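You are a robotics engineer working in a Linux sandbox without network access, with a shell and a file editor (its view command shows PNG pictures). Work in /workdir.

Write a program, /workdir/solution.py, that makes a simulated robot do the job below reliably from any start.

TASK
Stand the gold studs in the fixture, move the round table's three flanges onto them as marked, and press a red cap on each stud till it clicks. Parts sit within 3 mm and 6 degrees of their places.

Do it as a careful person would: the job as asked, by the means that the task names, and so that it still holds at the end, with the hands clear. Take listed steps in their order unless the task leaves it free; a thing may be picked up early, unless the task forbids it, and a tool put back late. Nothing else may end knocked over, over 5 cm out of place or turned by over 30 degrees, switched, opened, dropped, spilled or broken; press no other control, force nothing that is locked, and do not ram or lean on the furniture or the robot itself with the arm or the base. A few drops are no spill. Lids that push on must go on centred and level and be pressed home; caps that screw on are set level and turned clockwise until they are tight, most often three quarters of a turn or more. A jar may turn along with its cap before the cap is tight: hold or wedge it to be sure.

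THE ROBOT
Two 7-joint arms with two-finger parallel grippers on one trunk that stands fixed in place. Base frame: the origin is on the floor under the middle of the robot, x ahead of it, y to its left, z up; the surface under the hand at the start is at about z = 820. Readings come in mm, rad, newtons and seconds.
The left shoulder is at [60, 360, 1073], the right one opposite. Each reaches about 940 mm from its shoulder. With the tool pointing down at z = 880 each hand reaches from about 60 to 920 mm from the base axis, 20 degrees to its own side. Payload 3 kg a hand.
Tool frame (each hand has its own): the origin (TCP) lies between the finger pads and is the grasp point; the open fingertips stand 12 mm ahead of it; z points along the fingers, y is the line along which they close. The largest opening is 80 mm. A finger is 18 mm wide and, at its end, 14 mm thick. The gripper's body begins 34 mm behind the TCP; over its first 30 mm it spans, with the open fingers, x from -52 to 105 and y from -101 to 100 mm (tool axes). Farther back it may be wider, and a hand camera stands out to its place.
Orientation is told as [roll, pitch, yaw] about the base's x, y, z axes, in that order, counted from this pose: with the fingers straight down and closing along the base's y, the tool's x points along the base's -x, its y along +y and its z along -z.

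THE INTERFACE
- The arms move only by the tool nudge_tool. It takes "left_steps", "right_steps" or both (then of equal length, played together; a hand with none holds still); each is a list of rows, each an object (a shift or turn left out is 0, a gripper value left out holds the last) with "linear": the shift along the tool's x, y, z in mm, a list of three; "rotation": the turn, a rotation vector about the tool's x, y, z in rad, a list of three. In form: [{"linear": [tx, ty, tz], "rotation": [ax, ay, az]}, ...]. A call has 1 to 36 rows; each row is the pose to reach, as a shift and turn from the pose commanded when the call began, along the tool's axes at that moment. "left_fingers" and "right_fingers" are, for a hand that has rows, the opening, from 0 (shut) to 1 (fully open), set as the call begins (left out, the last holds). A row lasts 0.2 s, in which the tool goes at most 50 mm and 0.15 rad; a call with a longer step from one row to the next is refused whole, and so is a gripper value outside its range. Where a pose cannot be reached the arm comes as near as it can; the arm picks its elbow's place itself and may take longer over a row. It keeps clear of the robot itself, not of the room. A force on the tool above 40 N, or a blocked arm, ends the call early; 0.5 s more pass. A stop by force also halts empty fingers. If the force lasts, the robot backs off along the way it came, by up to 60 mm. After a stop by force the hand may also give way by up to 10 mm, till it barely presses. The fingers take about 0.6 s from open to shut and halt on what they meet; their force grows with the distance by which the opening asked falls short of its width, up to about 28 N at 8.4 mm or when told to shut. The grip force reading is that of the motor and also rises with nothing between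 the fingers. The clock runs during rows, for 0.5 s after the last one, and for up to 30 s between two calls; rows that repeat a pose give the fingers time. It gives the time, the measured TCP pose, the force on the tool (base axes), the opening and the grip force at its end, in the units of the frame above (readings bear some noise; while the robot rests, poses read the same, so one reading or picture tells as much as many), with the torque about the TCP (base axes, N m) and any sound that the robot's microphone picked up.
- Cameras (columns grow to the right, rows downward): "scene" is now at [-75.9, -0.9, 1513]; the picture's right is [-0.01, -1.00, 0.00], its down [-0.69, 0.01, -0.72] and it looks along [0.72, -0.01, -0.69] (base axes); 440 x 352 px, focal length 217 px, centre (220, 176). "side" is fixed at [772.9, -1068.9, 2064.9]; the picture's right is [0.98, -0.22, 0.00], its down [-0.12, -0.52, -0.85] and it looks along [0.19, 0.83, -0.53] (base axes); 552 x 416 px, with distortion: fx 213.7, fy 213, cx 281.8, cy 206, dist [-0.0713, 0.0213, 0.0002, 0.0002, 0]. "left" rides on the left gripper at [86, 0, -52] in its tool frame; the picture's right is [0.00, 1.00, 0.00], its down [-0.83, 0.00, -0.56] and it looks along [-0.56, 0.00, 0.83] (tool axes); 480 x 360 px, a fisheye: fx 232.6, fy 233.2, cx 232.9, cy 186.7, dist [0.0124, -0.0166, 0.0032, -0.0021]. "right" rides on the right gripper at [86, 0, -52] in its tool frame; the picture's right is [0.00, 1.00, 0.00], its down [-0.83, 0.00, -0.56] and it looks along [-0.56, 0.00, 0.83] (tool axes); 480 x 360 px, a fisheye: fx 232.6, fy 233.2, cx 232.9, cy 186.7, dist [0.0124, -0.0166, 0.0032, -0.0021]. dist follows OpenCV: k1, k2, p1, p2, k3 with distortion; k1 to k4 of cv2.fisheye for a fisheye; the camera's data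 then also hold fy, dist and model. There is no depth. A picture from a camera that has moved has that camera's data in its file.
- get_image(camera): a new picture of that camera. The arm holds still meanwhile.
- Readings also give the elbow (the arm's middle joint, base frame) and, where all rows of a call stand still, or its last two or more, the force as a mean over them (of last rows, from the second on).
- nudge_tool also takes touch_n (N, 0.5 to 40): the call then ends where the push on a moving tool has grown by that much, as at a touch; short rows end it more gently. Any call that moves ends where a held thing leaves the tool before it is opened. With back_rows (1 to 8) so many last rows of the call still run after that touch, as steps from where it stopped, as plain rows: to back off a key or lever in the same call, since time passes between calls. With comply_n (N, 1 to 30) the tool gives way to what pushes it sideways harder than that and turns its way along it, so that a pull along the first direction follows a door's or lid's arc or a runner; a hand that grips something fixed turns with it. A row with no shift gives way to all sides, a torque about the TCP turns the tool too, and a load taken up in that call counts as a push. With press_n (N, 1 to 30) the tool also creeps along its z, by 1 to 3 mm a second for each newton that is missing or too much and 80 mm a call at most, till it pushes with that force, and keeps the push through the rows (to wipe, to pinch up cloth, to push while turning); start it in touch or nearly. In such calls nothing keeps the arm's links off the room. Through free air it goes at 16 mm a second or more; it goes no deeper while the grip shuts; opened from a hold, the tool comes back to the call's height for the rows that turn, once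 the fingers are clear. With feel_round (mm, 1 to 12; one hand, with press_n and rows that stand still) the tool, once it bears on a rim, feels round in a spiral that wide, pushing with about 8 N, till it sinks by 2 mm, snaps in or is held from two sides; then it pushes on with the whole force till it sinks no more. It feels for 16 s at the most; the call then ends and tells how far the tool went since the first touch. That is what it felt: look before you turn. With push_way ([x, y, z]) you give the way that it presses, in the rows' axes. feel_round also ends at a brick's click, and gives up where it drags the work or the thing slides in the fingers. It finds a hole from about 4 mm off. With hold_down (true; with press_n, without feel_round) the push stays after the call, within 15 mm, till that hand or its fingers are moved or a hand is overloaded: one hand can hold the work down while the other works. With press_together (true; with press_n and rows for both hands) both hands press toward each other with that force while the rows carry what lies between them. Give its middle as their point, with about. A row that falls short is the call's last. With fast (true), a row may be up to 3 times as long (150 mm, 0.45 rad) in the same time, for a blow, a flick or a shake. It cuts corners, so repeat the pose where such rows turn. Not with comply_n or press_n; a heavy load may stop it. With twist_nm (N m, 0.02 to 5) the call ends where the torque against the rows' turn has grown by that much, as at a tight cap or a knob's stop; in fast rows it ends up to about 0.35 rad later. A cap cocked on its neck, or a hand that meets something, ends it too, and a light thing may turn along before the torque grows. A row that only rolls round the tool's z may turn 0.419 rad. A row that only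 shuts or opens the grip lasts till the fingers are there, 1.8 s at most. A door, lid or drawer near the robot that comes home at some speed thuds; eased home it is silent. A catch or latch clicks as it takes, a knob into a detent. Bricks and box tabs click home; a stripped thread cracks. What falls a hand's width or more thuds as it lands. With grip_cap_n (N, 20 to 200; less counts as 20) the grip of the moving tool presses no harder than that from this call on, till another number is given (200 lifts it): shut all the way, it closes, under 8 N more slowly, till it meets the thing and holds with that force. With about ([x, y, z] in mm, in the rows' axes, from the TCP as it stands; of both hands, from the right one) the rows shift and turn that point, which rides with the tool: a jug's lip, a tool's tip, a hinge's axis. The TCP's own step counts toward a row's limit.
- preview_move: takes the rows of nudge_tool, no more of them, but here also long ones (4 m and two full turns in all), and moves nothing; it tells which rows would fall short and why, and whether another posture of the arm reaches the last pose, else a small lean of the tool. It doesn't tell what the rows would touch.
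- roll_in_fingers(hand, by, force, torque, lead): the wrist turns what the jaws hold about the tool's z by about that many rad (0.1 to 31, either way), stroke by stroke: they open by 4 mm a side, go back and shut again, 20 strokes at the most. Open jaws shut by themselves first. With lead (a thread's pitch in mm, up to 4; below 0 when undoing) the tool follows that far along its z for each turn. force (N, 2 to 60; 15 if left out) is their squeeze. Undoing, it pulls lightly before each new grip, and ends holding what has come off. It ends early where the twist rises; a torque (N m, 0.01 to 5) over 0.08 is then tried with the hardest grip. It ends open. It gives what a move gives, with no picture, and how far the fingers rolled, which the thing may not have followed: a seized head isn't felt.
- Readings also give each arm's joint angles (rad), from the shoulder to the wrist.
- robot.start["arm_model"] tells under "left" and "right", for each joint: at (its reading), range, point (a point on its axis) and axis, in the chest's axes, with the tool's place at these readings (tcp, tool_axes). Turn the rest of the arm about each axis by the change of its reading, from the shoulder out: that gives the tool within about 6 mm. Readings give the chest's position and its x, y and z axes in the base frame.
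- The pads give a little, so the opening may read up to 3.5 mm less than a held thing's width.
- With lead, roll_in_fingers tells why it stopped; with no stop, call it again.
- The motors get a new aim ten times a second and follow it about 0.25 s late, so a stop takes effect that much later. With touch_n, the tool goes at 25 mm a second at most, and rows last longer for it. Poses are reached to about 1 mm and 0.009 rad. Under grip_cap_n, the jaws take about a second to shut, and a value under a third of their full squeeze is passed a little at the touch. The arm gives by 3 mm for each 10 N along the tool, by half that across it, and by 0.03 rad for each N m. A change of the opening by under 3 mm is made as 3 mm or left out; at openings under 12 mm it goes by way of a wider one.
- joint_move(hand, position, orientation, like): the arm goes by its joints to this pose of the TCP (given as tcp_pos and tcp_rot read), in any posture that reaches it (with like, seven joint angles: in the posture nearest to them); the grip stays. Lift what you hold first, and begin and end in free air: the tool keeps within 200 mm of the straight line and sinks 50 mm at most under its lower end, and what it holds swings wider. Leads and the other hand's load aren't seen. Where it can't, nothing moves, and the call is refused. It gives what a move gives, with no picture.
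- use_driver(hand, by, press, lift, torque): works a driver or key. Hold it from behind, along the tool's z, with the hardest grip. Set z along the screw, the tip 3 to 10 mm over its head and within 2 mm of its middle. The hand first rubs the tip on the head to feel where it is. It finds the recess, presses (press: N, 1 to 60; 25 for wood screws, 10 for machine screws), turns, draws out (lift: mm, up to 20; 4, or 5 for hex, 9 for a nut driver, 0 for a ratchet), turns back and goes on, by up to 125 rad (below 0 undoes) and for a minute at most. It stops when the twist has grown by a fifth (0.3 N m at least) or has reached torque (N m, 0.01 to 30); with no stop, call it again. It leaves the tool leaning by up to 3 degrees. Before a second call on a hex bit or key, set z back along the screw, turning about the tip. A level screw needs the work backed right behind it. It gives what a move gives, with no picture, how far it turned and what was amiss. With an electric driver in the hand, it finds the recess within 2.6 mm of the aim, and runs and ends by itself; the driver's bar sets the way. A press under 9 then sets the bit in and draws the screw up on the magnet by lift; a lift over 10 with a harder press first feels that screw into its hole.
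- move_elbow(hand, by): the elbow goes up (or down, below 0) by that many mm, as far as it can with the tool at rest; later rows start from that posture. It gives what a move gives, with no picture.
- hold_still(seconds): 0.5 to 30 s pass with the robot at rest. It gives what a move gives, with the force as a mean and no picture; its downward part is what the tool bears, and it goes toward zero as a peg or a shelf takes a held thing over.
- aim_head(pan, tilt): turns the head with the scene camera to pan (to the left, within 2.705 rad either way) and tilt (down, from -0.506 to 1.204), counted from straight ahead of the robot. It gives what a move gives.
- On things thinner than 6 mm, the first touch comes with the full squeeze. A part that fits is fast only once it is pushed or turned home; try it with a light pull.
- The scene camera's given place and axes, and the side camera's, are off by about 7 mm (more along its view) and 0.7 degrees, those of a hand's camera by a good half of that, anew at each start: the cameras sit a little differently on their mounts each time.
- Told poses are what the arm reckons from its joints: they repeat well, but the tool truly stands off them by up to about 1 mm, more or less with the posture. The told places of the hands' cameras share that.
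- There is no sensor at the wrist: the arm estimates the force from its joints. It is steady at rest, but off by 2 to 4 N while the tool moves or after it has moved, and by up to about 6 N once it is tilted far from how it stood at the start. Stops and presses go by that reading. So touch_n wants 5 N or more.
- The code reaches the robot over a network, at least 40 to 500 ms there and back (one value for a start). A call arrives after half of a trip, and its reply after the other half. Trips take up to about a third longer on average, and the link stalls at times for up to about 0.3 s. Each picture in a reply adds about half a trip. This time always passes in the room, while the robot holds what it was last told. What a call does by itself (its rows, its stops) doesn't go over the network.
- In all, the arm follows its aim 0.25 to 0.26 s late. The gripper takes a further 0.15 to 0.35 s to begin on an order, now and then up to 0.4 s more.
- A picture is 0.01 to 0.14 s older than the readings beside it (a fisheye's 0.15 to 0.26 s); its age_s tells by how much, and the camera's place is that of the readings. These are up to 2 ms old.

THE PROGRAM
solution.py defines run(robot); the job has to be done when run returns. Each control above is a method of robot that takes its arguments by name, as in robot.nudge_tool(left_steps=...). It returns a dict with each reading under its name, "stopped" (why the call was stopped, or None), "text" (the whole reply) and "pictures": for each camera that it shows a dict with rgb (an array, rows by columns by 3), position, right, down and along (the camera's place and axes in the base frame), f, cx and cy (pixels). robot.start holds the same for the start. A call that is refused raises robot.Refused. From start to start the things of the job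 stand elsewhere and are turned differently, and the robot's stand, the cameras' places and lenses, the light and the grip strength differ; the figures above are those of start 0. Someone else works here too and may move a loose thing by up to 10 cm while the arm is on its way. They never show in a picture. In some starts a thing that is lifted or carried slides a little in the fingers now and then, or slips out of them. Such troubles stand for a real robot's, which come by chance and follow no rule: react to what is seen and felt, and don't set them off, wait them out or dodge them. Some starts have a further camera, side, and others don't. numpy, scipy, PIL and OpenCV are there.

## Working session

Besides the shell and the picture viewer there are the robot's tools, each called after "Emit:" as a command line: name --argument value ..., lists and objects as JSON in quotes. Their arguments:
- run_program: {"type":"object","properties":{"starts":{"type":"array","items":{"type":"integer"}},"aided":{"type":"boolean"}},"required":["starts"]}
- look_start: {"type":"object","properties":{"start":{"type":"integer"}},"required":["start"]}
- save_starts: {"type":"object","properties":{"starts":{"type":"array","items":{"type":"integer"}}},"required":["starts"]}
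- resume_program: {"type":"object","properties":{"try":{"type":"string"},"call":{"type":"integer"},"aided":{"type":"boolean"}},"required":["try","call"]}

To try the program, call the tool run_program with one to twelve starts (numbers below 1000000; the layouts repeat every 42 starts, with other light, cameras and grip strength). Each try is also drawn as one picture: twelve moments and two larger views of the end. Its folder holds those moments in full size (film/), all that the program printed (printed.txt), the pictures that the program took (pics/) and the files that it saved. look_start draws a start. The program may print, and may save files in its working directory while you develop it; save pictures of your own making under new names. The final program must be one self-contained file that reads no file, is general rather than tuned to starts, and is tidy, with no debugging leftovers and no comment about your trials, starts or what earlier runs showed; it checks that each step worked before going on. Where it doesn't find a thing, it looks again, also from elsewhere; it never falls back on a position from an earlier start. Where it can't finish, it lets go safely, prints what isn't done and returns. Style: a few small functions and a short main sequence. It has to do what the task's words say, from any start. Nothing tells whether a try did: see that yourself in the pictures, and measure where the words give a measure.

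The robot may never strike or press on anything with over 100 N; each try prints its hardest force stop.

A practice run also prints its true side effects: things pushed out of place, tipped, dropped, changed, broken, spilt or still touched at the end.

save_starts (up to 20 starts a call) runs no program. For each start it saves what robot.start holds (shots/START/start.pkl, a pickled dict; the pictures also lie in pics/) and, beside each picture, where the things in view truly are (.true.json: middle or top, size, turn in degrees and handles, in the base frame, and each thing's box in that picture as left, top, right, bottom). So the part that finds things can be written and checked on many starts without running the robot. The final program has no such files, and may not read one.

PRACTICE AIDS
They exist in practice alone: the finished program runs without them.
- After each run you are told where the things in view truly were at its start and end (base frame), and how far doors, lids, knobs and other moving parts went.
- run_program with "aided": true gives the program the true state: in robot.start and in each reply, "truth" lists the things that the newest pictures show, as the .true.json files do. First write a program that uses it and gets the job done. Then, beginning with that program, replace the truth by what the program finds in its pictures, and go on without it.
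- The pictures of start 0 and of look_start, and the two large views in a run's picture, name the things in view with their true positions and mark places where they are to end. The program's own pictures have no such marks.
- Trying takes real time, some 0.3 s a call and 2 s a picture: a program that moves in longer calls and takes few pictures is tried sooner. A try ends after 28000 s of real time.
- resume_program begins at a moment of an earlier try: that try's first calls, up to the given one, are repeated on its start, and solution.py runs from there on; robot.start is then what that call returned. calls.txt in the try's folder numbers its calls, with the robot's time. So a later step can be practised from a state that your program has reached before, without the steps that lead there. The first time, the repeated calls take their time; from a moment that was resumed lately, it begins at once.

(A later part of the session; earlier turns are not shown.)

```bash
cd /workdir && cat src/c_view.py src/d_station.py src/e_parts.py
```

```text
# ---------------------------------------------------------------- pictures

def colour_map(rgb, free, colour):
    """How much each pixel has of a colour, with the bench taken as grey."""
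    smooth = cv2.GaussianBlur(rgb.astype(np.float32), (0, 0), 0.6)
    smooth /= np.median(smooth[free], 0)
    if colour in ("light", "dark"):
        return smooth.mean(2) * (1 if colour == "light" else -1)
    red, green, blue = np.moveaxis(smooth, 2, 0) / (smooth.max(2) + 0.35)
    warm, yellow = red - green, green - blue
    if colour == "steel":
        return np.clip(14 * (blue - red), -0.7, 1.3)
    return np.clip({"gold": np.minimum(3.5 * yellow + 7 * np.minimum(warm, 0), 5.5 * yellow - 4 * warm),
                    "red": 2.4 * warm - 5 * abs(yellow),
                    "warm": 3.2 * (red - blue),
                    "ruddy": warm / np.maximum(red - blue, 0.1),
                    "blue": 3.5 * (blue - red)}[colour], 0, 1)


def first_hits(eye, rays, prisms):
    """How far each ray goes before it meets a prism; these are plain blocks and posts."""
    depth = np.full(len(rays), 3000, np.float32)
    for x, y, half_x, half_y, yaw, radius, bottom, top in prisms:
        start = ((eye - [x, y, (bottom + top) / 2]) @ spin(yaw)).astype(np.float32)
        way = (rays @ spin(yaw) + 1e-7).T.astype(np.float32)
        middle = -start[:, None] / way
        half = np.float32([[half_x + radius], [half_y + radius], [(top - bottom) / 2]]) / abs(way)
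        if radius:
            level = way[0] ** 2 + way[1] ** 2
            middle[0] = -(start[:2] @ way[:2]) / level
            half[0] = np.sqrt(np.maximum(middle[0] ** 2 - (start[:2] @ start[:2] - radius ** 2) / level, 0))
        enters, leaves = (middle - half).max(0), (middle + half).min(0)
        depth = np.where((0 < enters) & (enters < leaves), np.minimum(depth, enters), depth)
    return depth


class View:
    """A picture from a hand's fisheye camera."""

    def __init__(self, picture, arm):
        self.tcp, self.tool, self.width = arm.pose[:3], arm.axes, arm.width
        self.focal, self.middle = np.array([picture["f"], picture["fy"]]), np.array([picture["cx"], picture["cy"]])
        self.lens = np.r_[picture["dist"][::-1], 1]
        self.rgb, self.depth, self.maps = picture["rgb"], None, {}
        self.remount(arm.mount)

    def remount(self, mount):
        """Corrects the camera's nominal place by a shift and a turn in its own axes."""
        self.eye = self.tcp + self.tool @ (CAMERA + mount[:3] @ CAMERA_AXES)
        self.axes = Rotation.from_rotvec(mount[3:]).as_matrix().T @ CAMERA_AXES @ self.tool.T
        free = np.zeros(self.rgb.shape[:2], np.uint8)
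        cv2.circle(free, tuple(map(int, self.middle)), int(1.06 * self.focal[0]), 1, -1)
        finger, levels = FINGER + [0, self.width / 2, 0], np.unique(FINGER[:, 2])
        for piece, pair in product((finger, finger * [1, -1, 1]), zip(levels, levels[1:])):
            self.cover(free, piece[np.isin(piece[:, 2], pair)] @ self.tool.T + self.tcp)
        palm = self.project(box_skin((21, 21), (-150, 150), (-37, -37), 10) @ self.tool.T + self.tcp)
        cv2.fillPoly(free, [np.vstack([palm, palm[::-1] + [0, 200]]).astype(np.int32)], 0)
        self.free = cv2.erode(free, np.ones((3, 3), np.uint8), borderValue=0) > 0

    def furnish(self, prisms):
        """Works out how far each pixel sees; it is 0 where the hand or the lens's rim is in the way."""
        height, width = self.free.shape
        pixels = np.mgrid[0.5:height:2, 0.5:width:2][::-1].reshape(2, -1).T
        depth = first_hits(self.eye, self.rays(pixels), prisms).reshape(height // 2, width // 2)
        self.depth = cv2.resize(depth, (width, height)) * self.free
        return self

    def cover(self, mask, points):
        cv2.fillConvexPoly(mask, cv2.convexHull(self.project(points).round().astype(np.int32)), 0)

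    def project(self, points):
        local = (points - self.eye) @ self.axes.T
        aside = np.maximum(np.hypot(local[..., 0], local[..., 1]), 1e-9)
        angle = np.minimum(np.arctan2(aside, local[..., 2]), 1.5)
        return self.middle + self.focal * local[..., :2] * (angle * np.polyval(self.lens, angle ** 2) / aside)[..., None]

    def rays(self, pixels):
        flat = (pixels - self.middle) / self.focal
        angle = bent = np.minimum(norm(flat, axis=-1, keepdims=True), 1.5)
        for _ in range(5):
            angle = bent / np.polyval(self.lens, angle ** 2)
        return np.concatenate([unit(flat) * np.sin(angle), np.cos(angle)], -1) @ self.axes

    def map(self, colour):
        if colour not in self.maps:
            self.maps[colour] = colour_map(self.rgb, self.free, colour)
        return self.maps[colour]

    def sample(self, colour, points, hiding=True):
        """The colour at points in space; not a number where they are hidden."""
        pixels = self.project(points).reshape(len(points), -1, 2).astype(np.float32)
        values = cv2.remap(self.map(colour), pixels, None, cv2.INTER_LINEAR, borderValue=np.nan)
        if hiding:
            depth = cv2.remap(self.depth, pixels, None, cv2.INTER_NEAREST)
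            values[norm(points - self.eye, axis=-1).reshape(depth.shape) > depth + 7] = np.nan
        return values.reshape(points.shape[:-1])

    def edge_shifts(self, colour, points, normals, reach):
        """For outline points: how many pixels along their normals the colour falls most steeply, and by how much."""
        pixel = norm(points - self.eye, axis=1) / self.focal[0]
        steps = np.arange(-reach - 1.5, reach + 1.6, 0.5)
        profile = self.sample(colour, points[:, None] + (pixel[:, None] * steps)[..., None] * normals[:, None], False)
        falls = np.nan_to_num(profile[:, :-4] - profile[:, 4:])
        best = 1 + np.argmax(falls[:, 1:-1] * (1 - 0.4 * (steps[3:-3] / reach) ** 2), 1)
        before, fall, after = (falls[np.arange(len(best)), best + k] for k in (-1, 0, 1))
        fraction = np.clip((after - before) / (2 * np.maximum(2 * fall - before - after, 1e-6)), -1, 1)
        return steps[best + 2] + 0.5 * fraction, fall

    def blobs(self, colour, parts):
        """The patches of a colour that the parts do not explain: where each one's ray ends, and its area in mm²."""
        unexplained = np.ones(self.free.shape, np.uint8)
        for part in parts:
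            self.cover(unexplained, part.points())
        mask = (self.map(colour) > 0.6) & (0 < self.depth) & (self.depth < 450)
        _, _, sizes, middles = cv2.connectedComponentsWithStats(mask & cv2.erode(unexplained, np.ones((5, 5), np.uint8)))
        for size, (u, v) in zip(sizes[1:, cv2.CC_STAT_AREA], middles[1:]):
            depth = self.depth[round(v), round(u)]
            if size > 10 and depth > 0:
                yield self.eye + depth * self.rays(np.array([u, v])), size * (depth / self.focal[0]) ** 2


# ---------------------------------------------------------------- the station, measured from the round table's axis

FIXTURE_X, SEATS_Y = -240.0, (150.0, 25.0, -100.0)
LANDMARKS = [("light", -277.4, -262.2, y - 37.3, y + 37.3, 824.4) for y in SEATS_Y] + [
    ("dark", -140.6, -119.6, -294.5, -205.5, 860.5), ("light", -275.0, -195.0, -501.0, -337.0, 828.0)]
BAR = ("light", -261.1, -218.9, -161.2, 211.4, BAR_TOP)
PAD = np.array([[9.5, 1.5, 8.7], [9.5, 8.8, 8.7], [9.5, 8.8, -5.4], [-9.5, 8.8, -5.4], [-9.5, 1.5, -5.4]])
FURNITURE = [
    block(-510, 2000, -2000, 2000, BENCH),
    post(0, 0, TABLE_RADIUS, TABLE_TOP, 876), post(0, 0, 72, 876), block(-90, 90, -90, 90, 830),        # round table
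    block(-278, -205, -161, 211, 824), block(-261, -219, -161, 211, BAR_TOP),                           # fixture
    block(-227.5, -112.5, -311, -188.5, 860), post(-184, -284, 13, 871), post(-184, -223, 14, 868),     # control box
    [-184, -223, 16, 4.5, 45, 0, 700, 883], block(-145, -124, -329, -170, 823), block(-216, -194, -329, -170, 823),
    block(-112, 0, -244, -228, 824), post(-105, -405, 45, 870), block(-275, -195, -501, -337, 828),     # cable, cup, plate
    block(-15, 200, -470, -280, 856), block(8, 60, -456, -382, 865), block(55, 200, -465, -285, 869),   # scale
    block(-90, -20, -620, -475, 830), block(-95, -50, -730, -640, 850),                                 # bolts, gauge
    block(-135, -55, -885, -765, 858), block(0, 200, -900, -520, 1150), block(-270, 200, 225, 450, 865),     # test rig, trays
]


class Station:
    """Where the station stands."""

    def __init__(self, origin, yaw):
        self.origin, self.yaw = origin, yaw

    def point(self, *local):
        return self.origin + np.stack(np.broadcast_arrays(*local), -1) @ spin(self.yaw).T

    def local(self, points):
        return (points - self.origin) @ spin(self.yaw)

    def prisms(self):
        prisms = np.array(FURNITURE, float)
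        prisms[:, :2] = self.point(prisms[:, 0], prisms[:, 1], 0)[:, :2]
        prisms[:, 4] += self.yaw
        return prisms


def spot_station(view):
    """Searches a picture for the landmarks together: the best match's score, and the station that it gives."""
    best = (0, None)
    for yaw in range(-12, 13, 2):
        score = 0
        for colour, x0, x1, y0, y1, z in LANDMARKS:
            pattern = np.pad(np.ones((round((x1 - x0) / 2.5), round((y1 - y0) / 2.5)), np.float32), [(2, 2), (5, 5)])
            xs = 500 + (x0 + x1) / 2 + 2.5 * (np.arange(240 + len(pattern)) - (len(pattern) - 1) / 2)
            ys = -250 + (y0 + y1) / 2 + 2.5 * (np.arange(380 + len(pattern.T)) - (len(pattern.T) - 1) / 2)
            plan = np.nan_to_num(abs(view.sample(colour, Station(np.zeros(3), yaw).point(xs[:, None], ys, z))), nan=1)
            plan[::2, ::2] += 0.1
            score = score + cv2.matchTemplate(plan, pattern, cv2.TM_CCOEFF_NORMED) * (1 if colour == "light" else -1)
        row, column = np.unravel_index(score.argmax(), score.shape)
        if score.max() / len(LANDMARKS) > best[0]:
            best = score.max() / len(LANDMARKS), Station(spin(yaw) @ [500 + 2.5 * row, -250 + 2.5 * column, 0], yaw)
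    return best


def outline(corners, eye):
    """Points along a line through the corners, and the normals to their right as the eye sees them."""
    sides = [(np.linspace(a, b, int(norm(b - a) / 10) + 6)[1:-1], b - a) for a, b in zip(corners, corners[1:])]
    return np.vstack([points for points, _ in sides]), np.vstack([unit(np.cross(way, eye - points)) for points, way in sides])


def edge_rows(view, colour, points, normals, reach, station=None):
    """One equation for each edge point: how the mount and the station move it, its offset in pixels, and a weight."""
    shifts, falls = view.edge_shifts(colour, points, normals, reach)
    rows = np.c_[-normals @ view.axes.T, -np.cross(points - view.eye, normals) @ view.axes.T, np.zeros((len(points), 3))]
    if station:
        rows[:, 6:] = np.c_[normals[:, :2], np.radians(np.cross(points - station.origin, normals)[:, 2])]
    return np.c_[rows * view.focal[0] / norm(points - view.eye, axis=1, keepdims=True), shifts, np.clip(falls / 0.25, 0, 1)]


def pad_rows(view, reach):
    pad = PAD + [0, view.width / 2, 0]
    return np.vstack([edge_rows(view, "dark", *outline(corners @ view.tool.T + view.tcp, view.eye), reach)
                      for corners in (pad[::-1], pad * [1, -1, 1])]) * ([1] * 10 + [5])


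def landmark_rows(view, station, reach):
    found = [np.zeros((0, 11))]
    for colour, x0, x1, y0, y1, z in LANDMARKS + [BAR]:
        points, normals = outline(station.point(np.r_[x0, x1, x1, x0, x0], np.r_[y0, y0, y1, y1, y0], z), view.eye)
        seen = np.isfinite(view.sample(colour, points)) & (norm(points - view.eye, axis=1) < 350)
        if seen.any():
            found.append(edge_rows(view, colour, points[seen], normals[seen], reach, station))
    return np.vstack(found)


def robust_step(found, stiffness, offset):
    """Least squares that lets outliers go; each unknown is also tied, by its stiffness, to where it began."""
    rows, shifts, weights, step = found[:, :9], found[:, 9], found[:, 10], np.zeros(9)
    for scale in (4, 2, 1, 1):
        trust = weights / (1 + ((rows @ step - shifts) / scale) ** 2)
        step = np.linalg.solve((rows.T * trust) @ rows + np.diag(stiffness), (rows.T * trust) @ shifts - stiffness * offset)
    return step


def calibrate(arm, views, station):
    """Fits the camera's mount and the station's place to the finger pads and the landmarks.

    Gives the station as this arm sees it, and the share of the edge points that agree."""
    for pads, marks in zip((18, 9, 4, 3, 3, 3, 3, 3, 3, 3, 2, 2), (0, 0, 0, 14, 12, 10, 8, 6, 4, 3, 2, 2)):
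        found = [pad_rows(view, pads) for view in views]
        found += [landmark_rows(view.furnish(station.prisms()) if marks in (14, 4) else view, station, marks)
                  for view in views if marks]
        found = np.vstack(found)
        step = robust_step(found, np.repeat([0.1, 1e5 if 0 < marks < 9 else 1e8, 0.01], 3), np.r_[arm.mount, 0, 0, 0])
        arm.mount, station = arm.mount + step[:6], Station(station.origin + [*step[6:8], 0], station.yaw + step[8])
        for view in views:
            view.remount(arm.mount)
    return station, np.mean((abs(found[:, 9]) < 1) & (found[:, 10] > 0.3))


# ---------------------------------------------------------------- parts

def rod(radius, ends, levels):
    return np.vstack([ring(radius, 10) @ spin(18.0 * level) + z * UP for level, z in enumerate(np.linspace(*ends, levels))])


def flange_outline(offset):
    """Points round a flange and round its middle hole, moved out of the metal by the offset."""
    normals = heading(np.r_[0:61.1:30.5, 61.1, 61.1, 61.1, 61.1, 75.5])
    quarter = np.array([[46.0, 0, 0]]) * np.r_[1, 1, 1, 0.75, 0.5, 0.25, 0, 0][:, None]
    quarter = quarter + normals * (35.5 + offset - quarter[:, :1] * 22.5 / 46)
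    quarters = [quarter * [x, y, 1] for x, y in product((1, -1), repeat=2)]
    return np.vstack(quarters + [ring(22.5 - offset, 16)])


COLOURS = {"stud": "gold", "cap": "red", "brass": "warm", "copper": "warm", "blue": "blue", "rake": "steel"}
FLANGES = ("brass", "copper", "blue")
PLATE = np.vstack([flange_outline(0) + 3 * UP, flange_outline(0) - 3 * UP])
SKINS = {"stud": np.vstack([rod(9, (15.5, 18.5), 2), rod(5, (-18.5, 10), 5)]), "cap": rod(7, (-12, 12), 4),
         "rake": np.vstack([PLATE] + [rod(5, (-31, -8), 4) + [x, 0, 0] for x in (-46, 46)]), **dict.fromkeys(FLANGES, PLATE)}
DIAMETER, LYING = {"stud": 10, "cap": 14}, {"stud": -97, "cap": -90}
POSTURES = {kind: ((0, [0]), (pitch, range(0, 360, 20))) for kind, pitch in LYING.items()}
OFFSETS = np.array([-1.1, -3.0, 1.1, 3.0])
ROUND_OUTLINES = {      # along the axis, radius, and angle round the axis, counted from across the line of sight
    "stud": np.array([*product((-16, -10, -4, 2, 8), [5], (0, 180)), *product([-18.5], [4.6], (-50, -90, -130)),
                      *product([18.5], [9], range(10, 171, 26)), *product([15.5], [9], (-12, -38, -142, -168))]),
    "cap": np.array([*product((-10, -5, 0, 5, 10), [7], (0, 180)), *product([12], [7], range(30, 151, 30)),
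                     *product([-12], [7], range(-150, -29, 30))])}


def flat_outlines(kind, poses, eye):
    """Points just inside and just outside the outline of a flange; only the rake's top face shows its colour."""
    points = placed(flange_outline(0), poses)
    normals = placed(flange_outline(1), poses) - points
    points = points + 3 * UP * np.sign(np.sum(normals * (points - eye), -1, keepdims=True) + 1e6 * (kind == "rake"))
    return np.concatenate([points + offset * normals for offset in OFFSETS], 1)


def round_outlines(kind, poses, eye):
    """Points just inside and just outside the outline that a round part shows to the eye."""
    along, radius, angle = ROUND_OUTLINES[kind].T[..., None]
    axis, sight = tool_axes(poses)[:, None, :, 2], unit(poses[:, None, :3] - eye)
    across = unit(np.cross(axis, sight))
    upward, sideways = np.cross(sight, across) * np.sin(np.radians(angle)), across * np.cos(np.radians(angle))
    rim = np.cross(axis, across) * np.sign(np.sum(axis * sight, -1, keepdims=True)) * np.sin(np.radians(angle))
    points = poses[:, None, :3] + along * axis + radius * (sideways + rim)
    return np.concatenate([points + offset * (sideways + upward) for offset in OFFSETS], 1)


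class Part:
    """A loose part, with a pose like a hand's: it stands at pitch 0, and lying, its foot points along the yaw."""

    def __init__(self, kind, pose):
        self.kind, self.pose, self.flat = kind, pose, kind not in POSTURES

    @property
    def centre(self):
        return self.pose[:3]

    @property
    def lying(self):
        return 45 < abs(self.pose[4]) < 135

    @property
    def standing(self):
        return abs(self.pose[4]) <= 45

    def points(self):
        return placed(SKINS[self.kind], self.pose)

    def prisms(self):
        (x, y, z, yaw, _), top = self.pose, self.points()[:, 2].max()
        if self.flat:
            studs = [post(*(self.centre + end * heading(yaw))[:2], 5, top) for end in (-46, 46) if self.kind == "rake"]
            return [post(x, y, 35.5, z + 3), [x, y, 46, 0, yaw, 13, 700, z + 3], [x, y, 25, 0, yaw, 25, 700, z + 3]] + studs
        if self.kind == "cap":
            return [[x, y, 12, 7, yaw, 0, 700, top] if self.lying else post(x, y, 7, top)]
        if self.lying:
            return [[x, y, 18.5, 5, yaw, 0, 700, z + 6], [*placed(17 * UP[None], self.pose)[0, :2], 2, 9, yaw, 0, 700, top]]
        return [post(x, y, 9, z - 15), post(x, y, 5, top)]

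    def contrast(self, view, poses):
        """For each pose and outline point: how much more of the part's colour is inside than outside."""
        points = (flat_outlines if self.flat else round_outlines)(self.kind, poses, view.eye)
        inside, outside = np.split(view.sample(COLOURS[self.kind], points), 2, 1)
        return inside - outside

    def choose(self, views, poses):
        """Takes the pose that matches best, of those that are not sunk into the bench."""
        poses = poses[placed(SKINS[self.kind][::3], poses)[..., 2].min(1) > BENCH - 1.5]
        scores = sum(np.nan_to_num(self.contrast(view, poses) - 0.2).mean(1) for view in views)
        self.pose = poses[np.argmax(scores)]
        return scores.max()

    def fit(self, views, free=False):
        """Moves the pose to the best match nearby; only a free fit changes the height and the pitch."""
        steps = [3, 3, 3 * free, 4 if self.flat else 12 * self.lying, 5 * (free and self.lying)]
        moves = np.array(list(product(*([0, -step, step] if step else [0] for step in steps))))
        for scale in (1, 1, 0.5, 0.5, 0.25, 0.25, 0.12, 0.12, 0.06):
            score = self.choose(views, self.pose + scale * moves)
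        return score

    def settle(self, views):
        """A part that seems to be all but at rest on the bench is taken to be so."""
        resting = pose_at(self.centre, self.pose[3], LYING[self.kind] if self.lying else self.pose[4])
        resting[2] += BENCH - placed(SKINS[self.kind], resting)[:, 2].min()
        if abs(resting[2] - self.pose[2]) < 2.2:
            self.pose = resting
            self.fit(views)

    def shade(self, views, colour, points):
        """The colour at points of the part, given in its own frame, in all the views that show them."""
        values = np.hstack([view.sample(colour, placed(points, self.pose)) for view in views])
        return values[np.isfinite(values)]

    def orient(self, view):
        """Turns a cap's pose end for end if a close view shows its dark bore at the other end than its foot."""
        facing = tool_axes(self.pose)[:, 2] @ unit(view.eye - self.centre)
        end = [0, 0, 12 * np.sign(facing)]
        bore, rim = (self.shade([view], "light", points + end) for points in (grid(2, 1) * 1.2, ring(6.1)))
        if self.kind == "cap" and abs(facing) > 0.62 and norm(view.eye - self.centre) < 150 and min(len(bore), len(rim)) > 12:
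            if (np.percentile(bore, 20) < 0.65 * np.percentile(rim, 35)) != (facing > 0):
                self.pose = pose_at(self.centre, self.pose[3] + 180, -180 - self.pose[4] if self.lying else 180 - self.pose[4])

    def support(self, views):
        """How much of the part is in sight, summed over the views, and how well that much matches."""
        contrast = np.hstack([self.contrast(view, self.pose[None])[0] for view in views])
        seen = np.isfinite(contrast)
        return seen.mean() * len(views), contrast[seen].sum() / max(seen.sum(), 1)

    def shows_in(self, views):
        seen, match = self.support(views)
        if seen < 0.35 or match < 0.4:
            return False
        if COLOURS[self.kind] == "warm":
            return (np.percentile(self.shade(views, "ruddy", flange_outline(-5)), 75) > 0.42) == (self.kind == "copper")
        return True


def grid(reach, step):
    return np.array([[x, y, 0] for x, y in product(np.arange(-reach, reach + 1, step), repeat=2)])


def best_views(views, kind, centre):
    """The nearest views that show the place; flat parts must not be seen too much from the side."""
    flat = kind not in POSTURES
    views = [view for view in views if np.isfinite(view.sample("light", centre + ring(30 if flat else 8))).mean() > 0.4
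             and norm(view.eye - centre) < 450 and unit(view.eye - centre)[2] > 0.42 * flat]
    return sorted(views, key=lambda view: norm(view.eye - centre))[:4]


def best_part(kind, views, centres):
    """The part of this kind, about one of the centres, that matches the views best."""
    found = []
    for pitch, yaws in POSTURES.get(kind, [(0, range(0, 180, 10))]):
        part = Part(kind, None)
        part.choose(views[:3], np.vstack([pose_at(centres, yaw, pitch) for yaw in yaws]))
        found.append((part.fit(views, free=len(views) > 1), part))
    part = max(found, key=lambda pair: pair[0])[1]
    part.settle(views)
    return part


def discover(kind, views, known, allowed):
    """The parts of a kind that the views show, besides the known ones, at allowed places; the surest come first."""
    found, flat = [], kind not in POSTURES
    for view in views:
        for spot, area in view.blobs(COLOURS[kind], known + found):
            back = (view.eye - spot) / (view.eye - spot)[2]
            near = best_views(views, kind, spot + 7 * back)
            if area < (500 if flat else 40) or not allowed(kind, spot) or not near:
                continue
            rises = [6 if spot[2] > BAR_TOP + 5 else 3] if flat else [1, 7, 13, 19, 25]
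            part = best_part(kind, near, np.vstack([spot + rise * back + (grid(30, 6) if flat else grid(8, 4)) for rise in rises]))
            if part.shows_in(near) and allowed(kind, part.centre) and all(
                    norm(part.centre - other.centre) > (30 if other.flat and flat else 10) for other in known + found):
                found.append(part)
    return sorted(found, key=lambda part: -np.prod(part.support(best_views(views, kind, part.centre) or views)))
```

```bash
cd /workdir && cat src/f_cell.py src/g_look.py src/h_grip.py
```

```text
# ---------------------------------------------------------------- moving about

class Cell:
    """The robot, and what it knows of its surroundings."""

    def __init__(self, robot):
        self.robot = robot
        self.arms = self.left, self.right = Arm(robot, "left"), Arm(robot, "right")
        self.station, self.parts, self.rake, self.rake_home = None, [], None, None
        self.focus, self.setbacks, self.chance = None, 0, np.random.default_rng(0)

    def all(self, *kinds):
        return [part for part in self.parts if part.kind in kinds]

    def obstacles(self, *ignored):
        return np.vstack([self.station.prisms()] + [part.prisms() for part in self.parts if part not in ignored])

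    def route(self, arm, start, goal):
        """The lowest way between two poses, each free from above, that keeps the hand and its load clear."""
        skin, prisms = np.vstack([hand_skin(arm.opening), arm.load()]), self.obstacles()
        ways = [[start, goal]] + [[pose_at([*start[:2], z], *start[3:]), pose_at([*goal[:2], z], *goal[3:])]
                                  for z in max(start[2], goal[2]) + np.arange(0, 400, 15)]
        for first, last in ways:
            if room(skin, between(first, last, 14, 7), prisms, 15).min() > 14:
                corners = [start, first, last, goal]
                return [b for a, b in zip(corners, corners[1:]) if norm(a - b) > 0.1] or [goal]
        raise Trouble("there is no free way")

    def routes(self, arm, goal):
        """The direct route, then one that turns the hand where the arm is at ease."""
        yield self.route(arm, arm.pose, goal)
        easy = arm.shoulder + 520 * heading(bearing(goal[:3] - arm.shoulder)) - 70 * UP
        stops = [arm.pose, pose_at(easy, *arm.pose[3:]), pose_at(easy, *goal[3:]), goal]
        yield [pose for start, end in zip(stops, stops[1:]) for pose in self.route(arm, start, end)]

    def park(self, arm):
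        """Puts the empty hand up out of the way, with the arm in its easy posture."""
        if not arm.parked:
            if arm.pose[2] < 1000:
                arm.nudge(between(arm.pose, pose_at([*arm.pose[:2], 1010], *arm.pose[3:]), 40, 7))
            like = [-0.35, -0.6, 0, 2.55, 0, 1.15, -0.35]
            arm.note(self.robot.joint_move(hand=arm.side, position=arm.rest[:3].tolist(), orientation=[0, 0, 0], like=like),
                     arm.rest)

    def try_travel(self, arm, path):
        """Goes to the start of the path if the arm can get there and follow it."""
        self.park(self.right if arm is self.left else self.left)
        for route in self.routes(arm, path[0]):
            if arm.can_follow([*route, *path[1:]]):
                for pose in route:
                    arm.move(pose, 28 if arm.held else 45)
                return True
        return False

    def ranked(self, arms, poses, costs):
        """Arm, pose and the pose's number, from the easiest on; after setbacks the order is stirred."""
        options = []
        for arm in arms:
            wound, strain = arm.wound(poses), arm.strain(poses)
            totals = costs + strain + 0.04 * abs(wound[:, 3] - arm.pose[3]) + 15 * arm.parked
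            totals += self.chance.normal(0, 3 * self.setbacks, len(poses))
            options += [(totals[k], arm, wound[k], k) for k in np.flatnonzero(strain < 100)]
        return [option[1:] for option in sorted(options, key=lambda option: option[0])]

    def begin(self, options):
        """Travels to the first of the options (arm, path, ...) that the arm can follow, and gives it; else None."""
        refused = []
        for option in options:
            arm, path = option[:2]
            if not any(other is arm and norm((path[-1] - pose) / [5, 5, 5, 1, 0.7]) < 18 for other, pose in refused):
                if self.try_travel(arm, path):
                    return option
                refused.append((arm, path[-1]))
            if len(refused) > 10:
                break
        return None


# ---------------------------------------------------------------- looking

NEEDED = {"brass": 1, "copper": 1, "blue": 1, "stud": 6, "cap": 6}
SURVEY = {      # place in the station, yaw, elevation and distance of each picture
    "left": [(-250, 30, 75, 55, 200), (-230, 20, 0, 68, 200), (0, 90, 20, 60, 230), (0, -90, -30, 60, 230),
             (-110, 0, -170, 85, 260), (-235, -120, -90, 58, 200),
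             (-150, 5, -2, 30, 215), (-143, -46, 18, 30, 215), (-124, -84, 34, 30, 215)],
    "right": [(-240, -270, 0, 65, 220), (-130, -270, 90, 75, 230), (-110, -330, 175, 72, 220),
              (-160, -520, 175, 72, 220), (-240, -500, 0, 65, 220), (-170, -420, -70, 65, 230)]}


def look(cell, arm):
    return arm.look().furnish(cell.station.prisms())


def look_at(cell, arms, target, yaw=None, elevation=55, distance=190, earlier=()):
    """A picture of the target from about the given direction, away from the earlier views; None if there is none."""
    turn, slope, pitch = combinations(np.arange(-180, 180, 30), np.unique([elevation, 22, 32, 45, 65]), np.arange(-30, 46, 15))
    yaws = turn + (yaw or 0)
    ways = UP * np.sin(np.radians(slope))[:, None] - heading(yaws) * np.cos(np.radians(slope))[:, None]
    poses = pose_at(target + distance * ways, yaws, pitch)
    poses[:, :3] -= tool_axes(poses) @ CAMERA
    good = (slope - pitch >= 40) & (slope - pitch <= 88) & (first_hits(target, ways, widened(cell.station.prisms(), 3)) > distance)
    for view in earlier:
        good &= ways @ unit(view.eye - target) < 0.9
    good[good] = room(hand_skin(max(arm.opening for arm in arms)), poses[good], cell.obstacles(), 10) > 8
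    costs = 2 * abs(slope - elevation) + 0.5 * abs(pitch) + abs(turn) * (yaw is not None)
    option = cell.begin((arm, [pose]) for arm, pose, _ in cell.ranked(arms, poses[good], costs[good]))
    return option and look(cell, option[0])


def allowed(station, kind, point):
    """Whether a part of the job can be there; spare parts and brass fittings lie elsewhere."""
    x, y, z = station.local(point)
    if np.hypot(x, y) < TABLE_RADIUS and z > 880:
        return kind in FLANGES
    return z < 890 and -510 < x < (-200 if kind in FLANGES else -20) and -760 < y < 450 and not (
        x > -275 and y > 220 or x > -100 and y < -630)


def review(cell, views):
    """Brings what is known of the parts up to date with the views."""
    for part in cell.all(*NEEDED):
        near = [view for view in best_views(views, part.kind, part.centre) if norm(view.eye - part.centre) < 270]
        if near and not covered(cell, part) and part.support(near)[0] > 0.7:
            part.fit(near, free=len(near) > 1)
            part.settle(near)
            if not part.shows_in(near):
                cell.parts.remove(part)
    for kind in lacking(cell):
        found = discover(kind, views, cell.parts, lambda *place: allowed(cell.station, *place))
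        cell.parts += found[:NEEDED[kind] - len(cell.all(kind))]


def covered(cell, part):
    """Whether a stud has a flange or a cap on it."""
    return part.kind == "stud" and any(
        other.centre[2] > BAR_TOP and norm(other.centre[:2] - part.centre[:2]) < (50 if other.flat else 5)
        for other in cell.all("cap", *FLANGES))


def lacking(cell):
    return [kind for kind, count in NEEDED.items() if len(cell.all(kind)) < count]


def look_round(cell, target, count=2):
    views = []
    for _ in range(count):
        views += filter(None, [look_at(cell, cell.arms, target, earlier=views)])
    review(cell, views)
    return views


def take_pictures(cell, arm):
    views = [look_at(cell, [arm], cell.station.point(x, y, 845 if x > -50 else 830), *direction)
             for x, y, *direction in SURVEY[arm.side]]
    return [view for view in views if view]


def find_station(cell):
    """Finds the station roughly, from high above."""
    cell.park(cell.right)
    for x, y in ((480, 180), (560, 60), (480, 300), (420, 60)):
        cell.left.move(pose_at([x, y, 1150], 0))
        score, station = spot_station(cell.left.look().furnish([block(-2000, 2000, -2000, 2000, BENCH)]))
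        if score > 0.35:
            return station
    raise Trouble("the fixture was not found")


def survey(cell):
    """Measures the station and both cameras, and finds the parts."""
    cell.station, views = find_station(cell), []
    for arm in cell.arms:
        pictures, station = take_pictures(cell, arm), cell.station
        for _ in range(3):
            station, share = calibrate(arm, pictures, station)
            if share > 0.75:
                break
        else:
            raise Trouble("the station was not made out")
        if arm is cell.left:
            cell.station = station
        arm.bias = cell.station.point(-220, -300, 0) - station.point(-220, -300, 0)
        arm.pose[:3] += arm.bias
        for view in pictures:
            view.tcp = view.tcp + arm.bias
            view.remount(arm.mount)
        views += [view.furnish(cell.station.prisms()) for view in pictures]
    review(cell, views)
    search(cell, views)


def search(cell, views=()):
    """Looks for lacking parts at the places that the views do not show well, the nearest first."""
    x, y = combinations(np.arange(-490, -30, 25), np.arange(-740, 300, 25))
    floor = cell.station.point(x, y, 843 - 14 * (abs(x - FIXTURE_X) > 25))
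    top = cell.station.point(*ring(120, 6)[:, :2].T, TABLE_TOP + 6)
    places = np.vstack([top, floor[gap(floor, cell.station.prisms()) > 0]])
    while lacking(cell):
        places = places[[any(allowed(cell.station, kind, place) for kind in lacking(cell)) for place in places]]
        for view in views:
            places = places[np.isnan(view.sample("light", places)) | (norm(places - view.eye, axis=1) > 270)]
        if not len(places):
            raise Trouble(f"not all parts were found ({', '.join(lacking(cell))})")
        place = min(places, key=lambda place: norm(place - (cell.station.point(-180, -150, 830) if cell.focus is None else cell.focus)))
        places, views = places[norm(places - place, axis=1) > 30], look_round(cell, place)


# ---------------------------------------------------------------- gripping

PITCHES = (0, 6, 12, -12, 17, 22, -24, -33, 30, 38, 45, 53)
TIPPING_PITCH = -30


def tip_drop(pitch):
    """How far the fingers' lowest corner is below the TCP."""
    return 12.5 * np.cos(np.radians(pitch)) + 9 * abs(np.sin(np.radians(pitch)))


def grips(anchor, width, span, yaws, pitches, depths, slides=(0,), cost=0):
    """Ways to pinch a line through the anchor: rows of pose, width and cost.

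    The line reaches span[0] along the yaw and span[1] up, both ways. The fingers end at a depth below the anchor, and
    the anchor is a slide ahead of the TCP. Grips that get little of the line between the pads cost more."""
    yaw, pitch, depth, slide = combinations(yaws, pitches, depths, slides)
    poses = pose_at(anchor - heading(yaw) * slide[:, None] + UP * (tip_drop(pitch) - depth)[:, None], yaw, pitch)
    line = (span[0] * heading(yaw) + span[1] * UP)[:, None] * np.linspace(-1, 1, 25)[:, None]
    x, _, z = np.moveaxis((anchor + line - poses[:, None, :3]) @ tool_axes(poses), -1, 0)
    held = np.minimum(np.mean((abs(x) < 8.5) & (z > -7) & (z < 11), 1) * 2 * max(span), 16)
    costs = cost + 0.3 * abs(pitch) + 2 * (16 - held) + 0.5 * abs(slide) + abs(depth - depths[0])
    return np.c_[poses, np.full(len(yaw), width), costs][held > 5]


def top_grips(part):
    """Grips straight from above on a standing stud or cap."""
    return grips(part.centre, DIAMETER[part.kind], (0, 12), np.arange(0, 360, 15), [0], [3.5])


def tipping_grips(part):
    """Grips from which the wrist can tip a lying part onto its foot, or lay down a cap that is upside down."""
    yaws, slide = ([part.pose[3]], 6 if part.kind == "cap" else 9) if part.lying else (np.arange(0, 360, 30), 2)
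    return grips(part.centre, DIAMETER[part.kind], (12, 0), yaws, [TIPPING_PITCH], [5.7], [slide], cost=-70)


def wall_grips(part, angles=(90, 270), sides=(-90,), pitches=(0,)):
    """Grips on a flange with one finger in its middle hole, at angles from its long axis."""
    return np.vstack([grips(part.centre + 3 * UP + (27.3 if angle % 180 else 39) * heading(part.pose[3] + angle),
                            17 if angle % 180 else 40, (9, 0), part.pose[3] + angle - np.array(sides), pitches,
                            (7.2, 6, 4.7, 3.5), cost=0.4 * abs(angle % 180 - 90)) for angle in angles])


def any_grips(part):
    """All grips by which a part can be carried; a slanting one turns a lying part as the fingers shut."""
    if part.flat:
        return wall_grips(part, np.r_[0, 180, 62:119:14, 242:299:14], (90, -90), PITCHES)
    rows = [] if part.standing else [tipping_grips(part)]
    if not part.lying:
        return np.vstack(rows + [grips(part.centre, DIAMETER[part.kind], (0, 12), np.arange(0, 360, 10), PITCHES,
                                       (3.5, -3, -9, 10), (0, 4, -4, 8, -8))])
    for slant in np.arange(-82.5, 91, 7.5):
        across = 2 * abs((part.points() - part.centre) @ heading(part.pose[3] + slant + 90)).max()
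        rows.append(grips(part.centre, np.ceil(across / 2) * 2 if slant else DIAMETER[part.kind], (11 - abs(slant) / 22, 0),
                          part.pose[3] + slant + np.r_[0, 180], PITCHES, (5.7, 4.3, 3), np.arange(-9, 10, 3),
                          cost=min(abs(slant), 110 - abs(slant))))
    return np.vstack(rows)


def way_in(goal, opening, prisms, load, load_prisms):
    """A path from high up, by a point close by, to the goal, that is free for the hand and for the load; or None."""
    back, least = heading(goal[3]) * np.sign(goal[4]), min(room(load, goal, load_prisms), 0.5) - 0.3
    for slope in np.radians([90, 78, 62, 45, 28] if goal[4] else [90]):
        near = shifted(goal, 42 * (UP * np.sin(slope) + back * np.cos(slope)))
        poses = trace([goal, near, shifted(near, 60 * UP)], 4)
        if clear(hand_skin(opening), poses, prisms, 0.9).all() and clear(load, poses, load_prisms, least).all():
            return [shifted(near, 45 * UP), near, goal]
    return None


def approaches(cell, part, rows, arms, margin):
    """The grips that keep the margin to all sides, the best first: arm, path, opening and the width to expect."""
    others = cell.obstacles(part)
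    prisms = widened(others if part.kind in FLANGES else cell.obstacles(), margin - 0.9)
    rows = np.vstack([np.c_[rows[:, :6], rows[:, 6] + cost, rows[:, 5] + play] for play, cost in ((15, 0), (3 + 2 * margin, 12))])
    for width, opening in np.unique(rows[:, [5, 7]], axis=0):
        some = np.flatnonzero((rows[:, 5] == width) & (rows[:, 7] == opening))
        free = clear(hand_skin(opening), rows[some, :5], prisms, 0.9)
        free[free] = clear(hand_skin(width)[:2 * len(FINGER)], rows[some[free], :5], others, 0.9)
        rows = np.delete(rows, some[~free], 0)
    rows = rows[np.argsort(rows[:, 6])[:4000]]
    rows[:, 6] += 20 * ~clear(hand_skin(20), rows[:, :5], widened(others[1:], margin + 3), 0.9)
    for arm, pose, k in cell.ranked(arms, rows[:, :5], rows[:, 6])[:300]:
        path = way_in(pose, rows[k, 7], prisms, (part.points() - pose[:3]) @ tool_axes(pose), others)
        if path:
            yield arm, path, rows[k, 7], rows[k, 5]


def confirm(cell, part, view):
    """Fits a part to a close view of it, unless it is hidden there; raises Trouble if it is not in its place."""
    if part.support([view])[0] > 0.4:
        part.fit([view])
        if not part.shows_in([view]):
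            cell.parts.remove(part)
            raise Trouble(f"a {part.kind} is not where it was")
        part.orient(view)


def pick(cell, part, choices, arms, margin=2.4):
    """Picks the part up by the best of the grips that `choices` gives; the arm that has it, or None if none can."""
    for _ in range(4):
        option = cell.begin(approaches(cell, part, choices(part), arms, margin))
        if not option:
            return None
        (arm, (_, near, goal), opening, width), planned, cell.focus = option, part.pose, part.centre
        if opening != arm.opening:
            arm.fingers(opening)
        arm.move(near)
        confirm(cell, part, look(cell, arm))
        change = part.pose - planned
        if norm(change[:3]) < 2 and abs(change[3]) < (2.5 if part.flat else 8) and change[4] == 0:
            grasp(cell, arm, part, shifted(goal, change[:3]), width)
            return arm
    raise Trouble(f"a {part.kind} was not made out")


def grasp(cell, arm, part, goal, width):
    with arm.visit(goal):
        if norm(arm.pose[:3] - goal[:3]) > 3.5:
            raise Trouble(f"the hand met something on its way to a {part.kind}")
        opening = arm.opening
        arm.fingers(0)
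        if not DIAMETER.get(part.kind, width) - 4 < arm.width < width + 2.5:
            arm.fingers(opening)
            raise Trouble(f"the fingers missed a {part.kind}")
        cell.parts.remove(part)
        arm.take(part)
```

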